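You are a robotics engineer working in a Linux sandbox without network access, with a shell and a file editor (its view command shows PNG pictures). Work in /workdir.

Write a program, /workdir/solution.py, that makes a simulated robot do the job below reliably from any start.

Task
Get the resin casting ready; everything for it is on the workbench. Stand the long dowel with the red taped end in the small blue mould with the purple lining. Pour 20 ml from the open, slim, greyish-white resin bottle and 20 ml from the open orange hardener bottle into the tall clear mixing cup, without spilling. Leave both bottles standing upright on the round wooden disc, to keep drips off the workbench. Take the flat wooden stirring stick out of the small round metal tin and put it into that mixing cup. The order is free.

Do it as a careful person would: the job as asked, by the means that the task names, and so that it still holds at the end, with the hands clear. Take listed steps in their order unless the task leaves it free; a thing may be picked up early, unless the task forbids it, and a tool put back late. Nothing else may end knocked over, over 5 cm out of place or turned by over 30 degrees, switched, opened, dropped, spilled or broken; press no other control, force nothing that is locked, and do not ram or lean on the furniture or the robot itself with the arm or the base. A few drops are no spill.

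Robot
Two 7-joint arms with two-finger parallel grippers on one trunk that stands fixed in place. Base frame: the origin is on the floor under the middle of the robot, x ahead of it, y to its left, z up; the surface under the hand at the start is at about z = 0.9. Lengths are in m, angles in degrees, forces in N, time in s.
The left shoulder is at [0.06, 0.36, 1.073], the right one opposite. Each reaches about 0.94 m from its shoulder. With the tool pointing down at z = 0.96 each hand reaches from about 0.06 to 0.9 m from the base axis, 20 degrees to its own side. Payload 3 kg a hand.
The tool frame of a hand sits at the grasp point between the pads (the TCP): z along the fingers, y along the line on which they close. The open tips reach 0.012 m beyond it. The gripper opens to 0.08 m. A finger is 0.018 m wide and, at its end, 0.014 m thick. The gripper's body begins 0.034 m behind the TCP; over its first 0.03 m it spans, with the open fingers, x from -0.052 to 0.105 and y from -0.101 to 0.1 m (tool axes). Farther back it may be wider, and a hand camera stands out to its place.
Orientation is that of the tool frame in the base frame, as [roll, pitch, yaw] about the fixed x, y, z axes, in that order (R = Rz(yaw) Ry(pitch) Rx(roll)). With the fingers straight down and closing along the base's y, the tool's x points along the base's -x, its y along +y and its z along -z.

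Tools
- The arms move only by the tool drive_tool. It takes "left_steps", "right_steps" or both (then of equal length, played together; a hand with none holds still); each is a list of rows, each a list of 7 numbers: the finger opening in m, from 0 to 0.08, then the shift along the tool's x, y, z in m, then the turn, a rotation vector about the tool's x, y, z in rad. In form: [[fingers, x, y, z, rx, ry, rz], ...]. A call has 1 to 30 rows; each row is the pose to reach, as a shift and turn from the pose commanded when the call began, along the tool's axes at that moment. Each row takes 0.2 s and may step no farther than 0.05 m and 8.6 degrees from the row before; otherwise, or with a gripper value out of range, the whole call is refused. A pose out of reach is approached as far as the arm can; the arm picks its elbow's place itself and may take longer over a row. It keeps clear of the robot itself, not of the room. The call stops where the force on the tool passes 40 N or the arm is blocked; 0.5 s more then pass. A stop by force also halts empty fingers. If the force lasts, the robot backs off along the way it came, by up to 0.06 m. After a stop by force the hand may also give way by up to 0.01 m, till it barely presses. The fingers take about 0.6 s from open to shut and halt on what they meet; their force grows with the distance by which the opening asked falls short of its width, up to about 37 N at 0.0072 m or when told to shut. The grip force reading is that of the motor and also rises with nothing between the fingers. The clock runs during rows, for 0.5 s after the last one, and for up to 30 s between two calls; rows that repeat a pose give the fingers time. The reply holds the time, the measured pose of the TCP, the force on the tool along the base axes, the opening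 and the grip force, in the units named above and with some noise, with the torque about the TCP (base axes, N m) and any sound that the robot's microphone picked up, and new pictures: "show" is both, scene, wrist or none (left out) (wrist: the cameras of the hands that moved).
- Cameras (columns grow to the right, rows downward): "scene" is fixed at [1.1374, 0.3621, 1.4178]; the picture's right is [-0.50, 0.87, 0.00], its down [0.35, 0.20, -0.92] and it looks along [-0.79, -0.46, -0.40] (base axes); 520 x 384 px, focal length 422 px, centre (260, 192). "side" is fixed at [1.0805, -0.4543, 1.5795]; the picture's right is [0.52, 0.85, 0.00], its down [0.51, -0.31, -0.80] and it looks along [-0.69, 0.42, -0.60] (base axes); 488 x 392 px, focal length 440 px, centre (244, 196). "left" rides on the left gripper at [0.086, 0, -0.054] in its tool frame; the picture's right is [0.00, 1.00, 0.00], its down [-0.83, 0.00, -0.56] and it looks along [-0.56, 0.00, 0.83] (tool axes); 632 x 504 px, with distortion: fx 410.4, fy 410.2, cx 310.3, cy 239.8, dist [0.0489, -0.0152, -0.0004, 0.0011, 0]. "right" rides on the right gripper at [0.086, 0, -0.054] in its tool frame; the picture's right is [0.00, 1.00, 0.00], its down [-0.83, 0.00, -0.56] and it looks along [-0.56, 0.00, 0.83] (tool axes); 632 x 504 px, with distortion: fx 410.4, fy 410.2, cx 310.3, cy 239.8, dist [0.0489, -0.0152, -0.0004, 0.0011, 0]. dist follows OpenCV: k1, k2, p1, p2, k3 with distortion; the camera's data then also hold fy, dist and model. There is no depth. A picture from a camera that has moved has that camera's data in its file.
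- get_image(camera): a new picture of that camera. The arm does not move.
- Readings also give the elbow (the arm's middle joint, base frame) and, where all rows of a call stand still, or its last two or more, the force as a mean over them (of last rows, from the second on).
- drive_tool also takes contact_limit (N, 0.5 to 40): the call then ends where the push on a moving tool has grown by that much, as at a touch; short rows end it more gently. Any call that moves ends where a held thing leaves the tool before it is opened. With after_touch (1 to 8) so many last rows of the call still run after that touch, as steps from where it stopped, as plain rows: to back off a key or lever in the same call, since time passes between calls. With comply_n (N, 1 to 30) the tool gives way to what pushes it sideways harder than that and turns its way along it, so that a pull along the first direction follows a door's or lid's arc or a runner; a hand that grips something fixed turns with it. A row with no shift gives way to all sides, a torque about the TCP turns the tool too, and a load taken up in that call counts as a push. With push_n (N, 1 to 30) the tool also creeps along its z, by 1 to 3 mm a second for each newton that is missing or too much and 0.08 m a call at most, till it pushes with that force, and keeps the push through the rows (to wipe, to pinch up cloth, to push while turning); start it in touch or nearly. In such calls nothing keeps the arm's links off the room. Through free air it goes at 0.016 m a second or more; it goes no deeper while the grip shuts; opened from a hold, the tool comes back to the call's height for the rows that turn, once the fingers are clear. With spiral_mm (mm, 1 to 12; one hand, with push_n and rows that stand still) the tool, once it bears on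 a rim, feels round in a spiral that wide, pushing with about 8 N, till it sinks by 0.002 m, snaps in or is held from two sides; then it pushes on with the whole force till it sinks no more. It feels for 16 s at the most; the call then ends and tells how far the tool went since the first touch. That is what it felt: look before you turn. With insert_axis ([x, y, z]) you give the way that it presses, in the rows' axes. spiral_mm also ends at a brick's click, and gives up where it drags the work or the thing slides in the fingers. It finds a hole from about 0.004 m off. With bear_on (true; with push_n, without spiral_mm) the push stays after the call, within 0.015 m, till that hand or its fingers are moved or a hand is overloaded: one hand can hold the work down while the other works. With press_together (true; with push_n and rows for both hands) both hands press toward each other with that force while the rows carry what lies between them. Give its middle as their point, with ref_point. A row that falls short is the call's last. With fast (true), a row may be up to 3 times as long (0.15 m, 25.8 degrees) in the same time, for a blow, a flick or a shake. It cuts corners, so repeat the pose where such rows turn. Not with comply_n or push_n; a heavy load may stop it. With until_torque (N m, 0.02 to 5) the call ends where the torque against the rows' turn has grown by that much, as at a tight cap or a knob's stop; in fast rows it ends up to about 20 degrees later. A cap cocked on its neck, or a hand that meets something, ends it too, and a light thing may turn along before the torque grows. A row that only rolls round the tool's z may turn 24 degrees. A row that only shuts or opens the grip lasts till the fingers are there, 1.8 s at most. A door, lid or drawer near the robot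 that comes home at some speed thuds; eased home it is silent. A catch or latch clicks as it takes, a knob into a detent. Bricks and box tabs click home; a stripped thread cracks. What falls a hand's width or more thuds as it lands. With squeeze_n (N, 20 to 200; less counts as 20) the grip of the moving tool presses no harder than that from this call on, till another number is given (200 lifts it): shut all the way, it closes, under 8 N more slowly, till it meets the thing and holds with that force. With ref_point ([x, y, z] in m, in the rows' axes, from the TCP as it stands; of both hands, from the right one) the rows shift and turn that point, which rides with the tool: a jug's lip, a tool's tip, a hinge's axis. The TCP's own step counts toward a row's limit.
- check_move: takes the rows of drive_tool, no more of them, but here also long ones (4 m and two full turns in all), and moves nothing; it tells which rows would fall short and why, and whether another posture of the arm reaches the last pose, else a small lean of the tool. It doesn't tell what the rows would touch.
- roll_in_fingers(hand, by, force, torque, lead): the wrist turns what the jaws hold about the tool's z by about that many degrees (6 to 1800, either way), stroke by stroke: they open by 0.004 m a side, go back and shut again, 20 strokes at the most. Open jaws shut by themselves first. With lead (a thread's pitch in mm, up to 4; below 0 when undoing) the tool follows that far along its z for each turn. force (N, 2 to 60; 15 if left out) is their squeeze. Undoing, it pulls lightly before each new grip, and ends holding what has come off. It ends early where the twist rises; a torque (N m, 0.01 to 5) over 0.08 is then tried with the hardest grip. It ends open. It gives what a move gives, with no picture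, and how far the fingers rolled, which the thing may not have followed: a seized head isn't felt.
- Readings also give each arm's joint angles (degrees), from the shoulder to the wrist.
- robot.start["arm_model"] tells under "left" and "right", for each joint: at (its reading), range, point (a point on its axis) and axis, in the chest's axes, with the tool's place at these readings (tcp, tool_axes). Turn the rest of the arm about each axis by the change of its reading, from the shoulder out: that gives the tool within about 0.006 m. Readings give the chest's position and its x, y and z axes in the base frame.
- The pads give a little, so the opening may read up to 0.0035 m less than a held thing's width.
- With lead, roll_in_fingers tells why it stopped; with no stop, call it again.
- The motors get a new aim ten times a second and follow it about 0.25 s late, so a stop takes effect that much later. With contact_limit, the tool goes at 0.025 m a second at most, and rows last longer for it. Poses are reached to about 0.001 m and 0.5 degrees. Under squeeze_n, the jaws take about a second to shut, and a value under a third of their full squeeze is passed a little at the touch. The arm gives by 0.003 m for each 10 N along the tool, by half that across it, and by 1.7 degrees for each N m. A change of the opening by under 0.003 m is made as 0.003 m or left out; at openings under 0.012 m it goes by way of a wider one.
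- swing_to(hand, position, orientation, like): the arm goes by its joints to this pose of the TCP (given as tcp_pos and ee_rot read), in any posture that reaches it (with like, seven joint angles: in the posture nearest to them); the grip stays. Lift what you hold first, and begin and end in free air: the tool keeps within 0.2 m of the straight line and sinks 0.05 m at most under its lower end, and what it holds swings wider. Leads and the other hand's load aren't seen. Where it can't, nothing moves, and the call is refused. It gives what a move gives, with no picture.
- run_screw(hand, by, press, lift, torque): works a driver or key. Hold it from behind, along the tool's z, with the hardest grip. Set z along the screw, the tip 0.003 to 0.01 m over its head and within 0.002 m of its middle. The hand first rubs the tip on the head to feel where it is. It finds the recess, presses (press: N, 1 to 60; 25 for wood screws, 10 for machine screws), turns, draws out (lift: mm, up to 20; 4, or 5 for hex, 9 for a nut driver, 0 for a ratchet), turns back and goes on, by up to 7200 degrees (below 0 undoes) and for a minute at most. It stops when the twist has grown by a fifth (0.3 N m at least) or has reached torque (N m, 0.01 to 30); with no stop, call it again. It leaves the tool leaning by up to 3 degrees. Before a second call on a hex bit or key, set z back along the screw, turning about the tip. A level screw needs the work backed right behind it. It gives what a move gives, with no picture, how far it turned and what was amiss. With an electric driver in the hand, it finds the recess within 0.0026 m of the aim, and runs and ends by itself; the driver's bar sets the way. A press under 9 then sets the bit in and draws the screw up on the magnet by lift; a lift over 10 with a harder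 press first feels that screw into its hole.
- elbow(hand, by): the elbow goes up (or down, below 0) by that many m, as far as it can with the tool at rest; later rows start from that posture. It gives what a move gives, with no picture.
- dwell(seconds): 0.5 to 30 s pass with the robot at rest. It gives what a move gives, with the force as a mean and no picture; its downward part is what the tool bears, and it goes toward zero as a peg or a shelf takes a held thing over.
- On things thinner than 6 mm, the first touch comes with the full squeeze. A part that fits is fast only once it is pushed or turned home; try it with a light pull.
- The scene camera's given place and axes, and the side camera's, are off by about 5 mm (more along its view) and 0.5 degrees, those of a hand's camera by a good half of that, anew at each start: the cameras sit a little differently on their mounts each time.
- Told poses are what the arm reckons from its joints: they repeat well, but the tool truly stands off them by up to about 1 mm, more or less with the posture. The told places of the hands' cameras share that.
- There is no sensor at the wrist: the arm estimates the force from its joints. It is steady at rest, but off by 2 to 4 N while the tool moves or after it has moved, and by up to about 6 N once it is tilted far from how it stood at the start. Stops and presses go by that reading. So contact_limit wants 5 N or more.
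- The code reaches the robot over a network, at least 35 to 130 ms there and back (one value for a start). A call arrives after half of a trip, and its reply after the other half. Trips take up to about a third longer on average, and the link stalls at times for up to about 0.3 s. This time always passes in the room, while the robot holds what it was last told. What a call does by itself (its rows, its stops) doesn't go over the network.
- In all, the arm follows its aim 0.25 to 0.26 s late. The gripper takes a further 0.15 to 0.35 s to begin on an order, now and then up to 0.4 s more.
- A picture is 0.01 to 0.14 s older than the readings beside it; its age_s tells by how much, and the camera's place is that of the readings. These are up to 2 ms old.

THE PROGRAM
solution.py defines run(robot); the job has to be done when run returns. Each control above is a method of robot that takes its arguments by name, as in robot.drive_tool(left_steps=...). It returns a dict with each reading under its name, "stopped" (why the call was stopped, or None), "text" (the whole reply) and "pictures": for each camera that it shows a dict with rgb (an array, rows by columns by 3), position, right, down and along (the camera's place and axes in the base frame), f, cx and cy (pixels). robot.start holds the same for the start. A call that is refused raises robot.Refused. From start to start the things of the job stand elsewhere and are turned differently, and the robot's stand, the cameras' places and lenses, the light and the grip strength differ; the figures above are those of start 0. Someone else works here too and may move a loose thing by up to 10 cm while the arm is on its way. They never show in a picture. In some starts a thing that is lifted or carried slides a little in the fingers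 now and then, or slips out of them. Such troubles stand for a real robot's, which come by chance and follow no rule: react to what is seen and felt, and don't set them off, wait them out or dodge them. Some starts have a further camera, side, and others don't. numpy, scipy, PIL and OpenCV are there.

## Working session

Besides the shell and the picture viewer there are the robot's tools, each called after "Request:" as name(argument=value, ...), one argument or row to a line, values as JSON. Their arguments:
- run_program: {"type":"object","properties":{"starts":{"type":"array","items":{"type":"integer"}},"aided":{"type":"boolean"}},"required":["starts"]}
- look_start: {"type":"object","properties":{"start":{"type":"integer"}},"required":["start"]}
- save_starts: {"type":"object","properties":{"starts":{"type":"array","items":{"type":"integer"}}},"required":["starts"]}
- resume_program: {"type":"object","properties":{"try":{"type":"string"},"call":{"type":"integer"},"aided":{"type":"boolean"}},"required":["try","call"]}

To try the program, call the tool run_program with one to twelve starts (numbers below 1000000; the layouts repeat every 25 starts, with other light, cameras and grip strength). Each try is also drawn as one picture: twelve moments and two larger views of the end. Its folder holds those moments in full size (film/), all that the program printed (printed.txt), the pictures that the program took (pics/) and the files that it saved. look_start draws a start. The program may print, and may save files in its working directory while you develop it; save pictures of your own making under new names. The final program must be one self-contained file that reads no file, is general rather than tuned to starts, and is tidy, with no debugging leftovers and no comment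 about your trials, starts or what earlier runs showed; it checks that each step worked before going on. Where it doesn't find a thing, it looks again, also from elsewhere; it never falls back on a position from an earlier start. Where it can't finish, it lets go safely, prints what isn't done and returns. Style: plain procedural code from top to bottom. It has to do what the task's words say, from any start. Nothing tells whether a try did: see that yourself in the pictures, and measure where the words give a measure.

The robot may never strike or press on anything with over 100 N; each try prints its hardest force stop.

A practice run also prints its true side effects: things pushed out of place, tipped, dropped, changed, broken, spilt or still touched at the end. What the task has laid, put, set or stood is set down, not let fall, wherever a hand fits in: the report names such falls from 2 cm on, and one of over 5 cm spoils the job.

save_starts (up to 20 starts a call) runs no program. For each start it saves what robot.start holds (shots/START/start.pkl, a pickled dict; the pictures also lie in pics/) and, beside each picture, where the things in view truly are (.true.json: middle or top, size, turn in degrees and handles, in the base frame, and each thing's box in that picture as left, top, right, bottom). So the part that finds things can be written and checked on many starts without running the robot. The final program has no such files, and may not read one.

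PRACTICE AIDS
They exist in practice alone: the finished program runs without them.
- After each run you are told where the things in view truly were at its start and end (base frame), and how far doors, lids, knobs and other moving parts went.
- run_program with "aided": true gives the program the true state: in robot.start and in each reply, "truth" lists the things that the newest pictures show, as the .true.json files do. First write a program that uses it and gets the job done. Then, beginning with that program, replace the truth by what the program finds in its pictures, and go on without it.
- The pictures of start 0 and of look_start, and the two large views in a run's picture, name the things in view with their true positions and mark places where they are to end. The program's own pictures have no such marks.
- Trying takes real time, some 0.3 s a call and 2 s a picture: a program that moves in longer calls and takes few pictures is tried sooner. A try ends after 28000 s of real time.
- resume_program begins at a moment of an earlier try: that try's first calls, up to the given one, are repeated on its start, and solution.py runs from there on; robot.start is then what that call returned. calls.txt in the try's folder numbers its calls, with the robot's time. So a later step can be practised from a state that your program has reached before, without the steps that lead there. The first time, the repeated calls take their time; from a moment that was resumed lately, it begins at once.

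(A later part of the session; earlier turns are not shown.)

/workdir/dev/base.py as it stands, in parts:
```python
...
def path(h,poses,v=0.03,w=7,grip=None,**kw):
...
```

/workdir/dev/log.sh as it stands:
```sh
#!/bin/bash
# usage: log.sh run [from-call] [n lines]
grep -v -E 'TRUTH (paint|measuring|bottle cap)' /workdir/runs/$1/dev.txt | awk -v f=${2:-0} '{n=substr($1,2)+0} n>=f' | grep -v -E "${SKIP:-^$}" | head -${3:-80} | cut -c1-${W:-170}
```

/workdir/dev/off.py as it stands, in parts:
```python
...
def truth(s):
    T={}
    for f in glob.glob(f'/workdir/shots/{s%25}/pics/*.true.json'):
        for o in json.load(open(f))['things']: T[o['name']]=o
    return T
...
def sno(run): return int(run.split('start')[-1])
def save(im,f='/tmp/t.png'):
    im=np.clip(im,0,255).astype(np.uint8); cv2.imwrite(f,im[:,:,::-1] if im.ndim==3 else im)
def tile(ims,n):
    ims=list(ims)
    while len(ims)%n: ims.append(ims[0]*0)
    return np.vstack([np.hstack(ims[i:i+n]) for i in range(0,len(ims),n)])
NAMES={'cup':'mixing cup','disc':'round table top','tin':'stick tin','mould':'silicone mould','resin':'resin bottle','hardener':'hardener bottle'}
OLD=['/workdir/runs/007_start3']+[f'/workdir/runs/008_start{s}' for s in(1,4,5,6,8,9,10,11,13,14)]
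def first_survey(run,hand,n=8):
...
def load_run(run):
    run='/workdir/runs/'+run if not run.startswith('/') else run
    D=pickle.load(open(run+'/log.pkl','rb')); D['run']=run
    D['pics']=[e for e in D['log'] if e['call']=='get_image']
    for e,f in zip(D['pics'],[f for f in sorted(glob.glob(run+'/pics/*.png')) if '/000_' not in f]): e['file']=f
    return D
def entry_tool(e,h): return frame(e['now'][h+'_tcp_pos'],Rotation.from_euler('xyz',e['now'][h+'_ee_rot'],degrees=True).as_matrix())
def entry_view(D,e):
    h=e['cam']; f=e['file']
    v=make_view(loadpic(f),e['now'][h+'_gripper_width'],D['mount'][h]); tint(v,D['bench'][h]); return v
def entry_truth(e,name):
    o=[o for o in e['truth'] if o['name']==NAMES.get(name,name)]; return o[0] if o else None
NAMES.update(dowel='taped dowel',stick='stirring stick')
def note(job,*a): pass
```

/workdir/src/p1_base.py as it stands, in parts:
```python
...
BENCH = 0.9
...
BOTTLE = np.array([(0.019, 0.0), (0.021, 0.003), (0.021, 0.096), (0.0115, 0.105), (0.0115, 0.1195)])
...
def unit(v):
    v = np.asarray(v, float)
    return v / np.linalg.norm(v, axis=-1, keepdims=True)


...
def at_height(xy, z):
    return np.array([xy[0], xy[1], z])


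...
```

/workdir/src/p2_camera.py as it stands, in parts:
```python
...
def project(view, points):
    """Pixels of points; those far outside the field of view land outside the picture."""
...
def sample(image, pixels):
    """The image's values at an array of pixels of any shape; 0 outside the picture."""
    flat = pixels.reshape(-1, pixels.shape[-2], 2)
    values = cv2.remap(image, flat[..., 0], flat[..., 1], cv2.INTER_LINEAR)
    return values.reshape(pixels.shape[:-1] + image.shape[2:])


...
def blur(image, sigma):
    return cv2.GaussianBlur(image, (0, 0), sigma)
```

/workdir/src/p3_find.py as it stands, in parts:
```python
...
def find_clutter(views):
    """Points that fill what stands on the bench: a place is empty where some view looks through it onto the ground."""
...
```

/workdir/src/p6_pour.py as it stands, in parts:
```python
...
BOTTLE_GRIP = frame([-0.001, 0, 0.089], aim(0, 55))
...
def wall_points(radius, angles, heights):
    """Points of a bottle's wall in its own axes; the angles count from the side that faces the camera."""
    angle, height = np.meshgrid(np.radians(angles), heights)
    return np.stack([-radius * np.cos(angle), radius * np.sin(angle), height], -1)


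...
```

View /tmp/t.png

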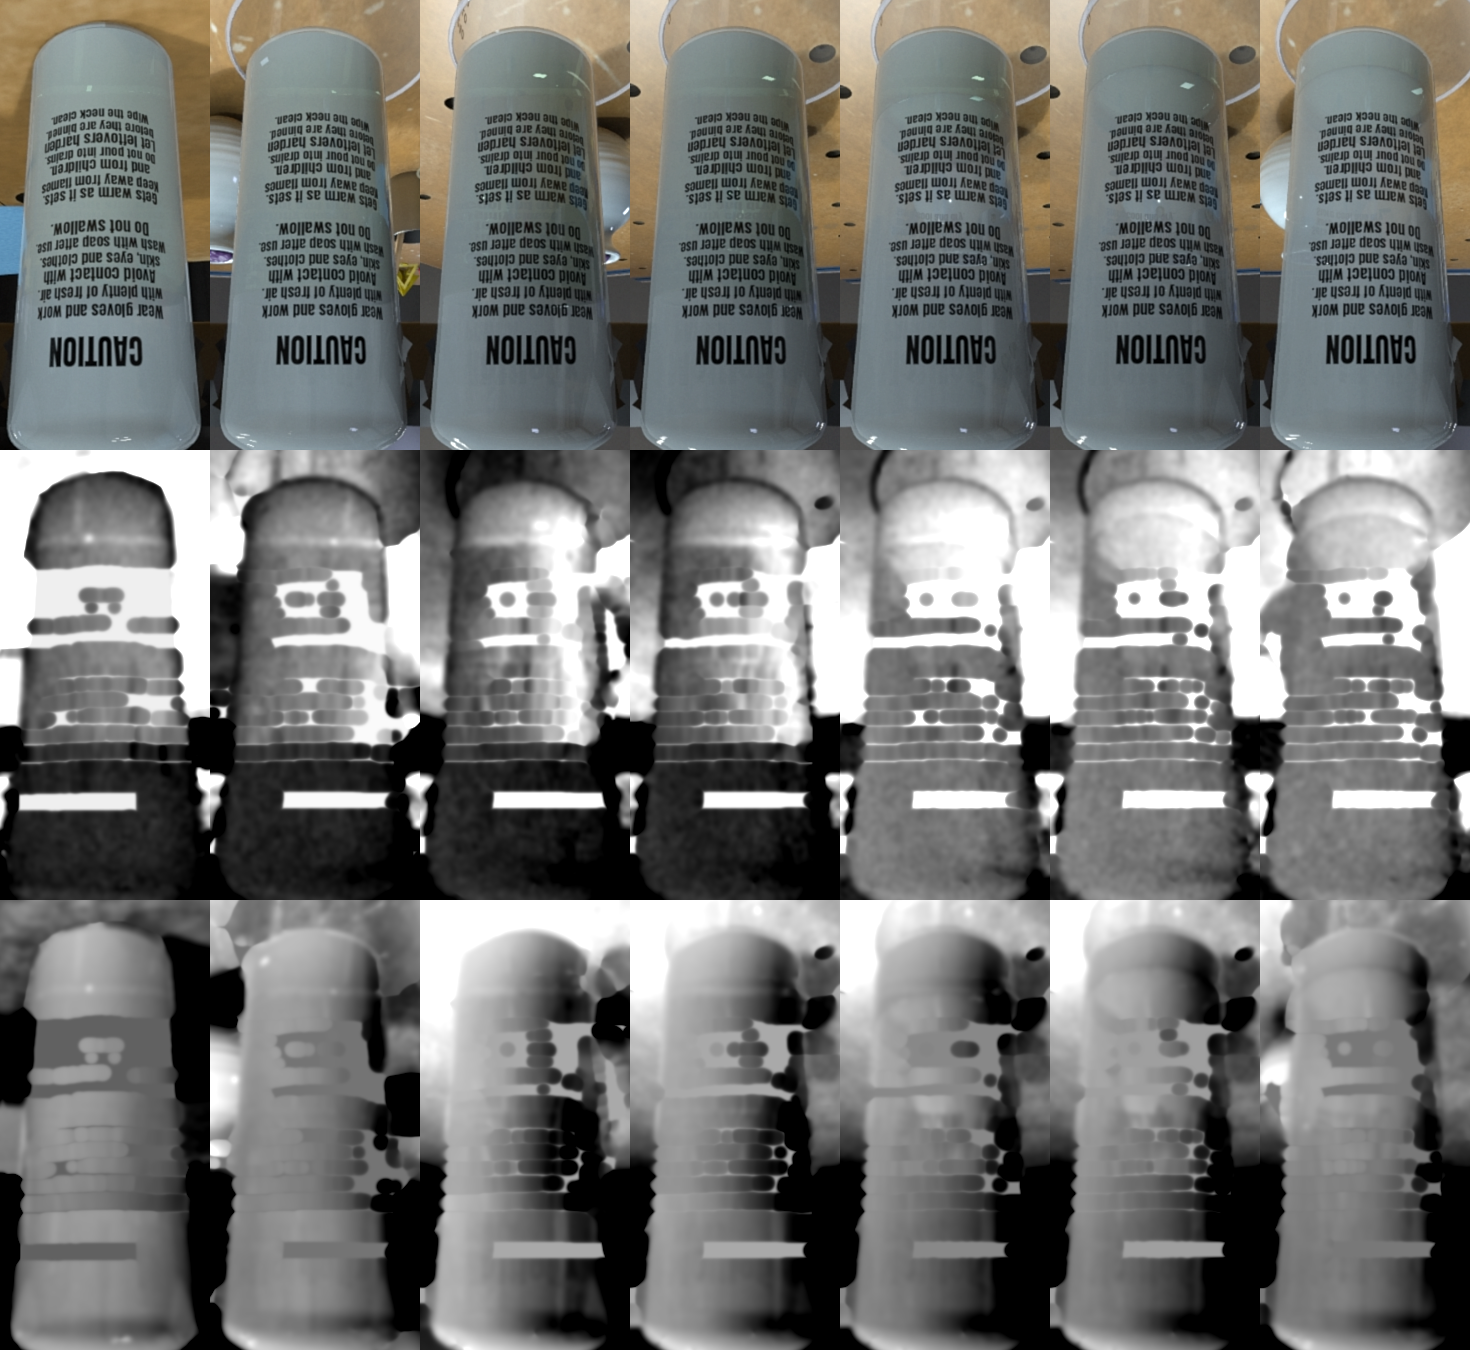

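```bash
cd /workdir; ls -la --time-style=full-iso runs/010_start3 | head; ls -la --time-style=full-iso runs/010_start3/pics | sed -n '4,12p;200,204p'; head -50 runs/010_start3/calls.txt | cut -c1-120 | tail -22; nproc; uptime
```

```text
total 2816
drwxr-xr-x  4 agent agent    4096 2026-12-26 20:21:53.566202055 +0000 .
drwxr-xr-x 29 agent agent    4096 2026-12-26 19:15:01.470382234 +0000 ..
-rw-r--r--  1 agent agent   17648 1970-01-01 00:00:00.000000000 +0000 calls.txt
-rw-r--r--  1 agent agent   84559 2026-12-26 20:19:47.498207717 +0000 dev.txt
drwxr-xr-x  2 agent agent    4096 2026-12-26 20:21:53.482202059 +0000 film
-rw-r--r--  1 agent agent 1437630 1970-01-01 00:00:00.000000000 +0000 film.png
-rw-r--r--  1 agent agent 1218104 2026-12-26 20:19:47.494207717 +0000 log.pkl
drwxr-xr-x  2 agent agent   20480 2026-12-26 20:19:41.603697050 +0000 pics
-rw-r--r--  1 agent agent    1968 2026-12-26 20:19:47.498207717 +0000 printed.txt
-rw-r--r-- 1 agent agent    275 1970-01-01 00:00:00.000000000 +0000 000_left.json
-rw-r--r-- 1 agent agent 432002 1970-01-01 00:00:00.000000000 +0000 000_left.png
-rw-r--r-- 1 agent agent    275 1970-01-01 00:00:00.000000000 +0000 000_right.json
-rw-r--r-- 1 agent agent 383211 1970-01-01 00:00:00.000000000 +0000 000_right.png
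-rw-r--r-- 1 agent agent    198 1970-01-01 00:00:00.000000000 +0000 000_scene.json
-rw-r--r-- 1 agent agent 283689 1970-01-01 00:00:00.000000000 +0000 000_scene.png
-rw-r--r-- 1 agent agent    196 1970-01-01 00:00:00.000000000 +0000 000_side.json
-rw-r--r-- 1 agent agent 333649 1970-01-01 00:00:00.000000000 +0000 000_side.png
-rw-r--r-- 1 agent agent    275 1970-01-01 00:00:00.000000000 +0000 005_left.json
-rw-r--r-- 1 agent agent    280 1970-01-01 00:00:00.000000000 +0000 309_right.json
-rw-r--r-- 1 agent agent 367958 1970-01-01 00:00:00.000000000 +0000 309_right.png
-rw-r--r-- 1 agent agent    282 1970-01-01 00:00:00.000000000 +0000 313_right.json
-rw-r--r-- 1 agent agent 352655 1970-01-01 00:00:00.000000000 +0000 313_right.png
-rw-r--r-- 1 agent agent    275 1970-01-01 00:00:00.000000000 +0000 324_left.json
29 40.9 s get_image
30 42.8 s drive_tool
31 42.9 s get_image
32 44.8 s drive_tool
33 44.8 s get_image
34 48.0 s drive_tool
35 48.0 s get_image
36 50.6 s swing_to
37 64.8 s swing_to
38 66.1 s drive_tool
39 66.2 s get_image
40 67.5 s drive_tool
41 67.6 s get_image
42 69.4 s drive_tool
43 71.4 s drive_tool
44 71.5 s get_image
45 74.0 s drive_tool
46 75.0 s drive_tool
47 79.2 s drive_tool
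48 79.3 s get_image
49 81.1 s drive_tool
50 84.4 s drive_tool
2
 20:25:50 up  3:00,  0 users,  load average: 0.00, 0.01, 0.03
```

```bash
cd /workdir; W=190 SKIP='TRUTH|touch|locate|hold|cup 0|level|dip|near (res|hard)|on disc' dev/log.sh 010_start3 270 60; echo; W=190 SKIP='TRUTH|touch|locate|hold|cup 0|near (res|hard)|on disc' dev/log.sh 010_start7 0 60
```

```text
[271 491s] choose stand the hardener on the disc 9 [(0.64, [150, 0]), (0.62, [135, 0])]
[273 496s] disc 0.71 [-0.   0.5]
[316 558s] stick 0.76 [ 1.8 -1.6 -2.3] elev 64/63 az 88/85.0
[316 558s] choose take the stick 6 [(0.84, 0), (0.84, 0)]
[319 568s] near tin 0.65 [0. 0. 0.] [ 1. -1.]
[329 590s] Setback in putting the stirring stick into the mixing cup: there is no clear way to put the stick into the cup
[367 639s] stick 0.74 [ 1.1 -0.7 -1.1] elev 56/55 az 82/81.0
[367 639s] choose take the stick 3 [(0.74, 0), (0.73, 0)]
[370 646s] near tin 0.65 [0. 0. 0.] [1. 0.]
[380 668s] Setback in putting the stirring stick into the mixing cup: there is no clear way to put the stick into the cup
[418 716s] stick 0.78 [-0.5 -0.7  3.1] elev 52/55 az 82/80.0
[418 716s] choose take the stick 3 [(0.61, 0), (0.58, 0)]
[421 723s] near tin 0.56 [1. 0. 0.] [ 1. -1.]
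[431 745s] Setback in putting the stirring stick into the mixing cup: there is no clear way to put the stick into the cup
[469 796s] Setback in pouring 20 ml of hardener and standing its bottle on the disc: the hardener is not to be found
[505 842s] dowel 0.7 [-0.5 -0.5 -0.2] elev 0/0 az 88/-91.0
[505 842s] choose take the dowel 20 [(0.38, ('left', (np.float64(0.20000000000000004), -28, 180))), (0.38, ('left', (np.float64(0.20000000000000004), -28, 180)))]
[513 869s] STOPPED stopped in row 1 (left hand): the force on the tool passed its limit at 40 N (the readings are from after the stop); the commanded pose is now the mea
[514 869s] gap 0.0055
[516 874s] choose put the dowel into the mould 78 [(0.86, -180), (0.86, -180)]
[519 882s] choose look at the mould 56 [(0.92, [120, 65]), (0.91, [120, 65])]
[524 891s] watch mould [0.398 0.053 0.9  ] 0.74 [ 0. -0.]
[524 891s] rod dowel score -0.0 slid 0.0296 error [  96.8  265.  -223.4] elev 74/0 az -180/-91.0 [ 124.   265.  -237.9] elev 76/0 az -180/-91.0
[529 907s] Setback in standing the dowel in the mould: the dowel is not in the hand
[567 957s] dowel 0.88 [-0.5 -0.3  0.1] elev 0/0 az 88/-91.0
[567 957s] choose take the dowel 20 [(0.38, ('left', (np.float64(0.21500000000000002), -15, 0))), (0.38, ('left', (np.float64(0.21500000000000002), -15, 180)))]
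[576 981s] gap 0.0055
[578 986s] choose put the dowel into the mould 81 [(0.87, -165), (0.87, 90)]
[581 993s] choose look at the mould 55 [(0.92, [120, 65]), (0.91, [120, 65])]
[586 1002s] watch mould [0.397 0.054 0.9  ] 0.8 [-1.  1.]
[586 1002s] rod dowel score 0.6 slid 0.0009 error [ 0.2 -0.7  1. ] elev 74/74 az -165/14.0 [-1.4 -0.7  0.2] elev 75/74 az -165/14.0
[589 1013s] choose look at the mould 55 [(0.92, [120, 65]), (0.91, [120, 65])]
[594 1023s] watch mould [0.415 0.059 0.9  ] 0.75 [-0. -1.]
[594 1023s] in {'centre': [0.378, 0.048, 1.031], 'yaw': 16.0, 'tilt': 69, 'foot_top_z': [0.917, 1.144]} {'centre': [0.415, 0.06, 0.931], 'yaw': 95.0, 'tilt': 0, 'foot_top_z': [0.912, 0.95]}
[634 1074s] dowel in mould -0.04 [-77.   53.6 -46.1] elev 51/37 az -133/18.0
[634 1074s] Setback in standing the dowel in the mould: the dowel is not to be found
[670 1125s] dowel in mould -0.07 [  60.1   43.  -187. ] elev 38/37 az 0/18.0
[670 1125s] choose take the resin 56 [(0.88, 150), (0.87, 150)]
[680 1144s] choose pour the resin 23 [(0.32, [120, -20]), (0.32, [90, -20])]
[691 1179s] Setback in pouring 20 ml of resin and standing its bottle on the disc: the resin could not be measured out
[729 1229s] dowel in mould -0.04 [-77.1  49.7 -48.1] elev 52/37 az -134/18.0
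[729 1229s] choose take the resin 51 [(0.87, 150), (0.87, 150)]
[739 1248s] choose pour the resin 21 [(0.33, [120, -20]), (0.32, [110, -20])]
[746 1270s] cup 1.0 [0. 0.]
[750 1283s] Setback in pouring 20 ml of resin and standing its bottle on the disc: the resin could not be measured out
[788 1331s] nce
[788 1331s] clock 1331.3 calls 788 real 3885 {'hardener': 20.6} undone ['pouring 20 ml of resin an', 'putting the stirring stic', 'standing the dowel in the']

[20 27s] calib 889 591 0.00057 [ 2.2  1.   0.5  2.2 -0.1  0.7]
[37 50s] calib 1371 955 0.00048 [ 0.9 -3.9 -6.2 -0.9 -0.9  8.5]
[37 50s] choose take the resin 61 [(0.88, 150), (0.88, 150)]
[47 74s] choose pour the resin 18 [(0.33, [120, -20]), (0.32, [110, -20])]
[49 77s] cup 1.27 [-0.  0.]
[49 77s] level 52.0 score 1.33 rival 0.01
[51 87s] dip 86.2 86.3 None
[54 92s] cup 1.31 [-0.  1.]
[54 92s] level 47.6 score 1.31 rival 0.06
[56 102s] dip 89.0 88.9 None
[59 107s] cup 1.3 [1. 0.]
[59 107s] level 37.8 score 1.04 rival 0.21
[61 117s] dip 89.2 89.2 None
[64 122s] cup 1.33 [-0.  0.]
[64 122s] level 36.4 score 1.0 rival 0.19
[65 123s] choose stand the resin on the disc 8 [(0.61, [165, 0]), (0.6, [180, 0])]
[67 128s] disc 0.0 [ 1.5 -0. ]
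[68 132s] choose look at the disc 51 [(0.92, [105, 80]), (0.92, [105, 80])]
[73 141s] watch disc [ 0.356  -0.2855  0.9   ] 0.7 [1.  5.5]
[117 204s] choose take the hardener 49 [(0.93, 75), (0.93, 75)]
[127 221s] choose pour the hardener 19 [(0.33, [120, -20]), (0.32, [110, -20])]
[129 224s] cup 1.31 [0.5 0.5]
[129 224s] level 56.2 score 1.99 rival 0.45
[131 234s] dip 84.9 84.9 None
[134 239s] cup 1.37 [0.5 0.5]
[134 239s] level 52.0 score 1.95 rival 0.1
[136 249s] dip 87.8 87.8 None
[139 254s] cup 1.33 [0.5 0.5]
[139 254s] level 42.2 score 1.56 rival 0.33
[141 264s] dip 88.1 88.1 None
[144 269s] cup 1.32 [0.5 0.5]
[144 269s] level 41.2 score 1.59 rival 0.31
[146 279s] dip 88.3 88.4 None
[149 283s] cup 1.35 [0.5 0.5]
[149 283s] level 38.8 score 1.53 rival 0.35
[150 285s] choose stand the hardener on the disc 32 [(0.78, [180, 225]), (0.77, [165, 180])]
[152 291s] disc 0.55 [1. 1.]
[195 352s] stick 0.76 [ 2.1 -1.2  1.3] elev 57/63 az 89/85.0
[195 352s] choose take the stick 3 [(0.7, 0), (0.68, 0)]
[198 362s] near tin 0.65 [-1.  0.  0.] [-1.  2.]
[203 371s] choose put the stick into the cup 16 [(0.27, [180, 15, 270]), (0.27, [180, 15, 90])]
[206 378s] choose look at the cup 28 [(0.94, [75, 65]), (0.93, [75, 65])]
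[211 386s] watch cup [ 0.69  -0.021  0.9  ] 0.84 [-0.  1.]
[211 386s] rod stick score 0.72 slid 0.031 error [  0.5 -10.4   1.2] elev 75/90 az 180/177.0 [  0.5  -2.  -26.9] elev 83/90 az -180/177.0
[216 400s] Setback in putting the stirring stick into the mixing cup: there is no clear way to put the stick into the cup
[254 449s] stick 0.67 [ 2.5 -0.8 -0.7] elev 54/55 az 78/74.0
[254 449s] choose take the stick 3 [(0.86, 0), (0.84, 0)]
[257 456s] near tin 0.64 [-1.  0.  0.] [-1.  2.]
[262 464s] choose put the stick into the cup 16 [(0.27, [180, 15, 270]), (0.27, [180, 15, 90])]
[263 464s] Setback in putting the stirring stick into the mixing cup: it found no way there; nothing moved
[264 468s] SOUND heard: thud
[300 512s] stick 0.41 [-49.7  38.3 -54.8] elev 84/180 az 115/-102.0
[300 512s] choose take the stick 6 [(0.81, 0), (0.81, 180)]
[303 520s] near tin 0.53 [ 0. -2.  0.] [-0. -0.]
[308 529s] choose put the stick into the cup 16 [(0.27, [180, 15, 90]), (0.27, [180, 15, 270])]
[311 538s] choose look at the cup 37 [(0.93, [75, 65]), (0.93, [75, 65])]
[316 546s] watch cup [ 0.691 -0.021  0.9  ] 0.96 [1. 1.]
[316 546s] rod stick score 0.47 slid 0.024 error [ 228.5  273.1 -103.3] elev 75/180 az 150/-102.0 [ 228.5  248.5 -142.7] elev 88/180 az 150/-102.0
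[317 548s] choose put the stick into the cup 147 [(0.51, [150, 22, 270]), (0.5, [150, 22, 270])]
[320 560s] choose look at the cup 37 [(0.94, [75, 65]), (0.94, [75, 65])]
```

```bash
cd /workdir; cat > /tmp/a.py <<'E'
exec(open('/workdir/dev/off.py').read())
for r in ('010_start2','010_start3','010_start7'):
    if not os.path.exists(f'/workdir/runs/{r}/log.pkl'): print(r,'no log'); continue
    D=load_run(r); last=None
    for e in D['pics']:
        d=entry_truth(e,'dowel'); m=entry_truth(e,'mould')
        if d and m:
            k=(tuple(d['centre']),d['tilt'],d['yaw'],tuple(d['foot_top_z']),tuple(m['centre']),m['tilt'])
            if last is None or np.abs(np.subtract(k[0],last[0])).max()>0.003: print(r,e['n'],e['tag'],k)
            last=k
print()
for s in range(15):
    T=truth(s); print(s,*[f"{n} {np.round(T[NAMES[n]]['centre'][:2],2)}" for n in ('cup','tin','mould','dowel')],'dyaw',T['taped dowel']['yaw'],'stick',T['stirring stick']['yaw'],T['stirring stick']['tilt'])
print(truth(0)['silicone mould']); print(sorted(truth(0)))
E
python3 /tmp/a.py; grep -E '^\[(50[5-9]|51[0-4]) ' runs/010_start3/dev.txt | grep -v TRUTH | cut -c1-200
```

```text
010_start2 4 survey ((0.341, 0.451, 0.903), 0, -153.0, (0.9, 0.907), (0.397, 0.054, 0.931), 0)
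010_start2 353 dowel over ((0.353, 0.053, 1.091), 72, -1.0, (0.975, 1.206), (0.397, 0.054, 0.931), 0)
010_start2 365 dowel in ((0.365, 0.054, 1.026), 64, -2.0, (0.917, 1.136), (0.411, 0.054, 0.931), 0)
010_start2 381 survey ((0.296, 0.06, 0.925), 17, -4.0, (0.886, 0.964), (0.411, 0.054, 0.931), 0)
010_start3 4 survey ((0.507, 0.319, 0.903), 0, -91.0, (0.9, 0.907), (0.398, 0.053, 0.931), 0)
010_start3 581 dowel over ((0.356, 0.041, 1.092), 74, 14.0, (0.975, 1.208), (0.398, 0.053, 0.931), 0)
010_start3 592 dowel in ((0.378, 0.048, 1.031), 69, 16.0, (0.917, 1.144), (0.415, 0.06, 0.931), 0)
010_start3 602 survey ((0.308, 0.023, 0.928), 37, 18.0, (0.89, 0.965), (0.415, 0.06, 0.931), 0)
010_start7 5 survey ((0.362, 0.282, 0.903), 0, -7.0, (0.9, 0.907), (0.397, 0.104, 0.931), 0)
010_start7 407 survey ((0.58, 0.401, 0.905), 3, 90.0, (0.9, 0.909), (0.397, 0.104, 0.931), 0)
010_start7 746 dowel over ((0.356, 0.095, 1.091), 74, 15.0, (0.975, 1.207), (0.397, 0.104, 0.931), 0)
010_start7 757 dowel in ((0.377, 0.099, 1.03), 69, 14.0, (0.917, 1.144), (0.412, 0.109, 0.931), 0)
010_start7 767 survey ((0.288, 0.11, 0.914), 146, 17.0, (0.891, 0.937), (0.412, 0.109, 0.931), 0)

0 cup [ 0.62 -0.08] tin [0.56 0.22] mould [0.4 0.1] dowel [0.36 0.28] dyaw -7.0 stick 85.0 63
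1 cup [ 0.61 -0.01] tin [0.61 0.27] mould [0.45 0.15] dowel [0.41 0.33] dyaw -7.0 stick 85.0 63
2 cup [ 0.59 -0.13] tin [0.56 0.17] mould [0.4  0.05] dowel [0.34 0.45] dyaw -153.0 stick 85.0 63
3 cup [ 0.72 -0.12] tin [0.56 0.17] mould [0.4  0.05] dowel [0.51 0.32] dyaw -91.0 stick 85.0 63
4 cup [ 0.69 -0.06] tin [0.56 0.22] mould [0.4 0.1] dowel [0.56 0.29] dyaw 179.0 stick 85.0 63
5 cup [ 0.56 -0.04] tin [0.56 0.22] mould [0.4 0.1] dowel [0.36 0.28] dyaw -7.0 stick 85.0 63
6 cup [ 0.64 -0.03] tin [0.61 0.27] mould [0.45 0.15] dowel [0.41 0.33] dyaw -7.0 stick 85.0 63
7 cup [ 0.69 -0.02] tin [0.56 0.22] mould [0.4 0.1] dowel [0.36 0.28] dyaw -7.0 stick 85.0 63
8 cup [ 0.62 -0.09] tin [0.61 0.22] mould [0.45 0.1 ] dowel [0.41 0.28] dyaw -7.0 stick 85.0 63
9 cup [ 0.74 -0.11] tin [0.56 0.17] mould [0.4  0.05] dowel [0.4  0.25] dyaw -176.0 stick 85.0 63
10 cup [ 0.51 -0.08] tin [0.56 0.22] mould [0.4 0.1] dowel [0.38 0.31] dyaw 2.0 stick 85.0 63
11 cup [ 0.65 -0.19] tin [0.56 0.17] mould [0.4  0.05] dowel [0.33 0.23] dyaw -176.0 stick 85.0 63
12 cup [ 0.64 -0.08] tin [0.56 0.17] mould [0.4  0.05] dowel [0.36 0.23] dyaw -7.0 stick 85.0 63
13 cup [ 0.74 -0.04] tin [0.56 0.22] mould [0.4 0.1] dowel [0.33 0.48] dyaw -4.0 stick 85.0 63
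14 cup [ 0.66 -0.1 ] tin [0.56 0.22] mould [0.4 0.1] dowel [0.44 0.5 ] dyaw -160.0 stick 85.0 63
{'name': 'silicone mould', 'centre': [0.398, 0.103, 0.931], 'size': [0.048, 0.048, 0.038], 'yaw': 90.0, 'tilt': 0, 'foot_top_z': [0.912, 0.95]}
['bottle cap', 'crumpled cling film', 'hardener bottle', 'masking tape', 'measuring cup', 'mixing cup', 'putty plug', 'putty scrap', 'resin bottle', 'resin box lid', 'round table top', 'silicone mould', 'stick tin', 'stirring stick', 'taped dowel']
[505 842s] locate disc [ 0.3735 -0.4195  0.9   ] 0.81 [ 0.5 -0.5]
[505 842s] on disc hardener 0.64 0.047
[505 842s] locate cup [ 0.7165 -0.1205  0.9   ] 1.27 [-0.5 -0.5]
[505 842s] stick in cup 0.5
[505 842s] locate mould [0.398 0.053 0.9  ] 0.78 [ 0. -0.]
[505 842s] dowel 0.7 [-0.5 -0.5 -0.2] elev 0/0 az 88/-91.0
[505 842s] choose take the dowel 20 [(0.38, ('left', (np.float64(0.20000000000000004), -28, 180))), (0.38, ('left', (np.float64(0.20000000000000004), -28, 180)))]
[510 866s] touch left True [0.5106 0.405  0.9149] short 0.0021
[511 866s] touch left False [0.5105 0.4051 0.9149] short 0.0021
[513 869s] STOPPED stopped in row 1 (left hand): the force on the tool passed its limit at 40 N (the readings are from after the stop); the commanded pose is now the mea
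[514 869s] gap 0.0055
```

```bash
cd /workdir; ls runs; cat > /tmp/a.py <<'E'
exec(open('/workdir/dev/off.py').read())
ims=[]
for r in sorted(glob.glob('/workdir/runs/0*/log.pkl')):
    r=os.path.dirname(r)
    try: D=load_run(r)
    except Exception as x: print(r,x); continue
    for nm in('resin','hardener'):
        P=[e for e in D['pics'] if e['tag']==nm+' level' and e['cam']=='right']
        if P: ims.append(cv2.imread(P[0]['file'])[20:480,200:420,::-1]); print(r,nm,len(P))
    for e in D['pics']:
        if e['tag'] in('stick shut','stick over') and e['cam']=='left': print('   ',e['n'],e['tag'],e['now']['left_gripper_width'],e['now']['left_finger_force'])
save(tile(ims,6))
E
python3 /tmp/a.py
```

```text
002_start0
003_start0
004_start0
005_start0
006_start0
007_start3
008_start1
008_start10
008_start11
008_start12
008_start13
008_start14
008_start2
008_start4
008_start5
008_start6
008_start8
008_start9
009_start0
009_start1
009_start13
009_start14
009_start7
009_start8
010_start2
010_start3
010_start7
/workdir/runs/006_start0 list indices must be integers or slices, not str
/workdir/runs/009_start1 resin 1
/workdir/runs/009_start13 resin 1
/workdir/runs/009_start13 hardener 1
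/workdir/runs/009_start14 resin 1
/workdir/runs/009_start14 hardener 1
/workdir/runs/009_start7 resin 1
/workdir/runs/009_start7 hardener 1
/workdir/runs/009_start8 resin 1
/workdir/runs/009_start8 hardener 1
/workdir/runs/010_start2 resin 4
/workdir/runs/010_start2 hardener 4
    188 stick shut 0.0015 28.1
    270 stick shut 0.0 19.0
    275 stick over 0.0 19.4
    284 stick over 0.0 19.7
    293 stick over 0.0 19.5
/workdir/runs/010_start3 resin 18
/workdir/runs/010_start3 hardener 5
    322 stick shut 0.0015 24.3
    373 stick shut 0.0014 23.1
    424 stick shut 0.0016 24.1
/workdir/runs/010_start7 resin 4
/workdir/runs/010_start7 hardener 5
    201 stick shut 0.0015 39.2
    206 stick over 0.0015 39.3
    260 stick shut 0.0015 38.6
    306 stick shut 0.0 30.3
    311 stick over 0.0 30.4
    320 stick over 0.0 30.4
    329 stick over 0.0 30.6
    338 stick over 0.0 30.4
```

View /tmp/t.png

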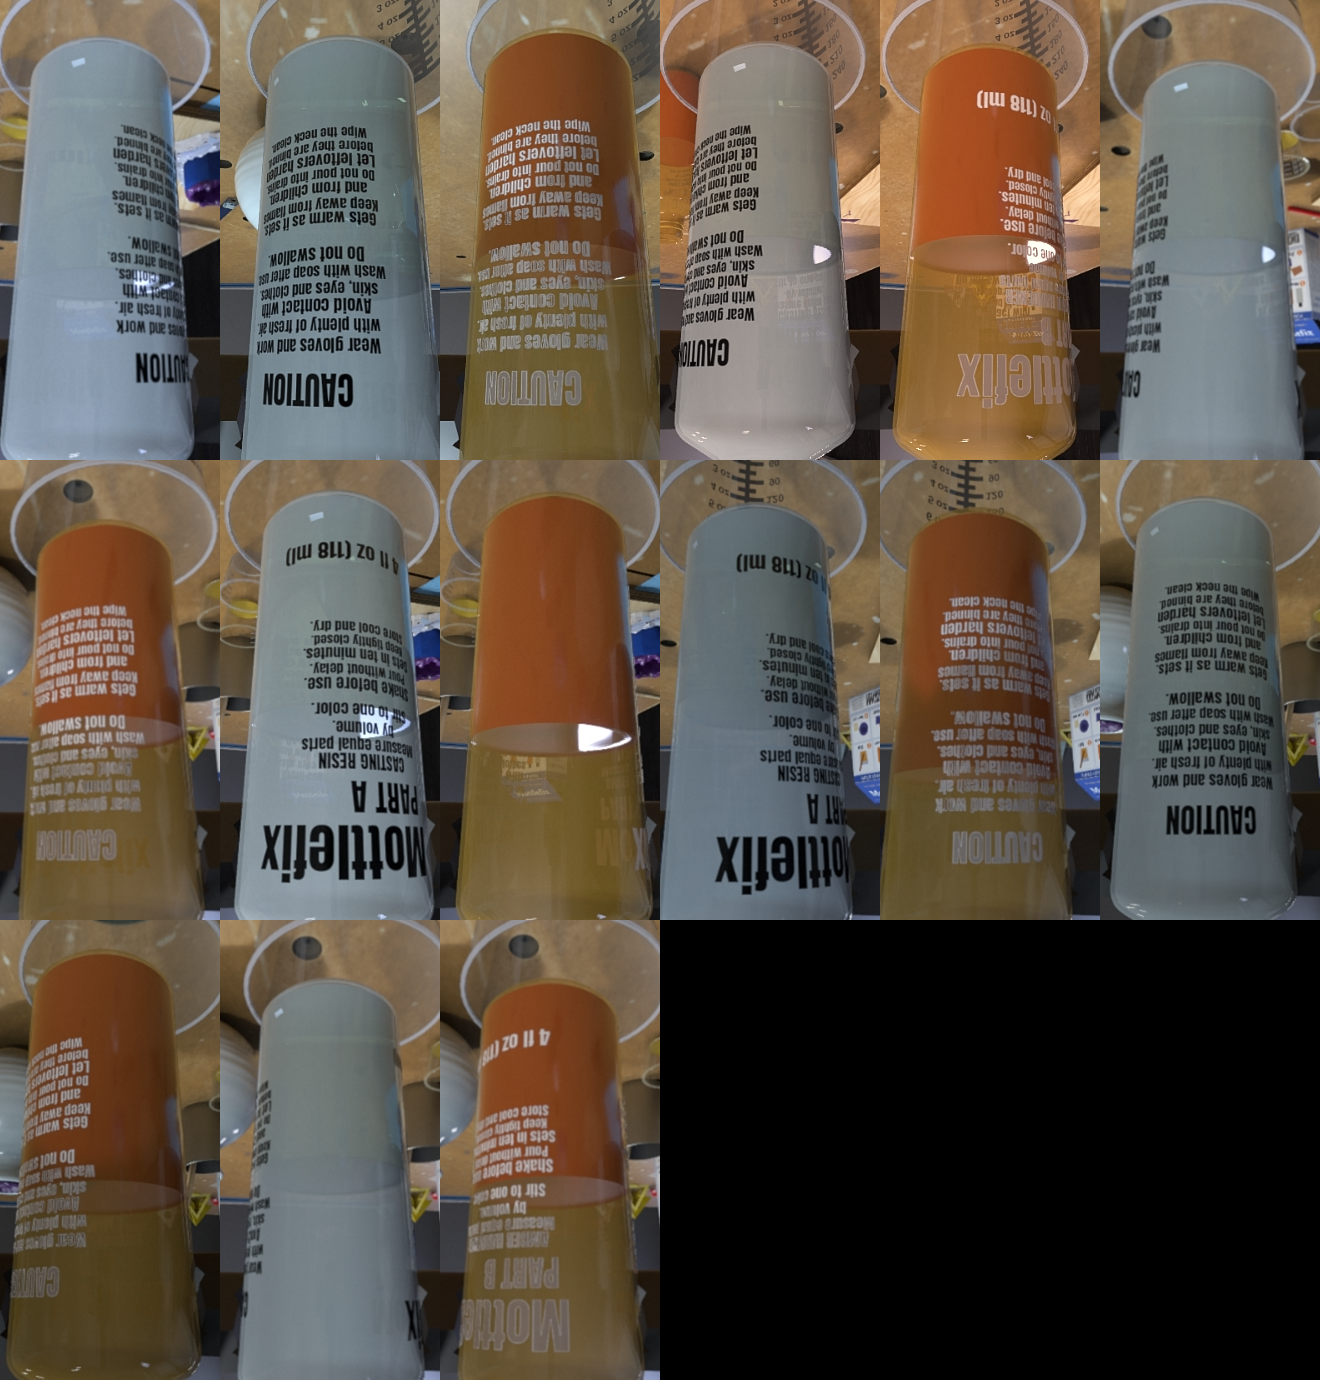

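```bash
cd /workdir
cat >> dev/off.py <<'E'
def survey_of(run):
    """views of the first survey of a run (cached mounts)"""
    return first_survey(run,'left')[0]+first_survey(run,'right')[0]
ALL=OLD+['/workdir/runs/010_start2','/workdir/runs/010_start7']
E
cat > /tmp/a.py <<'E'
exec(open('/workdir/dev/off.py').read())
def print_azimuth(name, views, foot):
    angles=np.arange(0,360,5); heights=np.arange(0.036,0.086,0.002)
    wall=wall_points(BOTTLE[1,0],angles,heights)
    out=unit(wall[0]*[1,1,0]); total=0
    for v in views:
        px=project(v,foot+wall)
        facing=out@unit((v['eye']-foot)*[1,1,0])
        b=v['log'][...,2]
        rough=blur(np.abs(b-blur(b,2)),1.0)
        val=np.median(sample(rough,px),0); w=(facing>0.55)*(sample(v['free'],px).min(0)>0.99)
        if w.sum()<5: continue
        val=val-(val*w).sum()/w.sum()
        total=total+(val*w*np.exp(2j*np.radians(angles))).sum()
    return np.degrees(np.angle(total))/2,abs(total)
for run in ALL:
    V=survey_of(run); T=truth(sno(run)); o=[]
    for n in('resin','hardener'):
        t=T[NAMES[n]]; a,m=print_azimuth(n,V,at_height(t['centre'],BENCH))
        o+=[n,t['yaw'],round(a),round((a-t['yaw'])%180),round(m,2)]
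    print(sno(run),*o)
    c=find_clutter(V); pickle.dump(c,open(f'/workdir/dev/clutter_{sno(run)}.pkl','wb'))
E
time python3 /tmp/a.py
```

```text
3 resin -160.0 10 170 1.35 hardener 99.0 -86 175 0.52
1 resin 90.0 -41 49 1.93 hardener 33.0 88 55 0.3
4 resin -65.0 -68 177 0.77 hardener -72.0 44 116 0.36
5 resin 155.0 58 83 0.83 hardener 39.0 23 164 0.32
6 resin 63.0 -21 96 1.18 hardener 15.0 37 22 0.31
8 resin 173.0 35 42 1.3 hardener 70.0 -74 36 0.6
9 resin 179.0 37 38 1.26 hardener -125.0 -40 85 0.69
10 resin -69.0 -57 12 1.3 hardener 160.0 40 60 0.78
11 resin 121.0 -77 162 1.18 hardener -174.0 12 6 0.41
13 resin -128.0 -15 113 2.07 hardener -35.0 60 95 0.67
14 resin 177.0 31 34 1.72 hardener 162.0 58 76 0.53
2 resin -14.0 41 55 1.1 hardener 7.0 -9 164 0.29
7 resin -95.0 -44 51 1.67 hardener -32.0 -40 172 0.49
real	1m8.090s
user	1m6.322s
sys	0m7.606s
```

```bash
cd /workdir; cat > /tmp/b.py <<'E'
exec(open('/workdir/dev/off.py').read())
def strip_of(v,foot):
    angles=np.arange(0,360,1.0); heights=np.arange(0.1,0.02,-0.0004)
    wall=wall_points(BOTTLE[1,0],angles,heights); out=unit(wall[0]*[1,1,0])
    facing=out@unit((v['eye']-foot)*[1,1,0])
    return sample(v['rgb'],project(v,foot+wall))*(facing>0.3)[None,:,None]
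ims=[]
for r in ['009_start1','009_start13','009_start14','009_start7','009_start8','010_start2','010_start3']:
    D=load_run(r); s=sno(r)
    for nm in('resin','hardener'):
        P=[e for e in D['pics'] if e['tag']==nm+' shut' and e['cam']=='right']
        if not P: ims.append(ims[-1]*0); continue
        e=P[0]; v=entry_view(D,e); foot=(entry_tool(e,'right')@np.linalg.inv(BOTTLE_GRIP))[:3,3]
        im=np.ascontiguousarray(strip_of(v,foot)).astype(np.uint8)
        est={3:(10,-86),1:(-41,88),8:(35,-74),13:(-15,60),14:(31,58),2:(41,-9),7:(-44,-40)}[s][nm=='hardener']
        for a in (est%360,(est+180)%360): cv2.line(im,(a,0),(a,200),(0,255,0),1)
        cv2.putText(im,str(s),(2,14),0,0.5,(255,255,0)); ims.append(im)
save(tile(ims,4))
E
python3 /tmp/b.py
```

```text
(no output)
```

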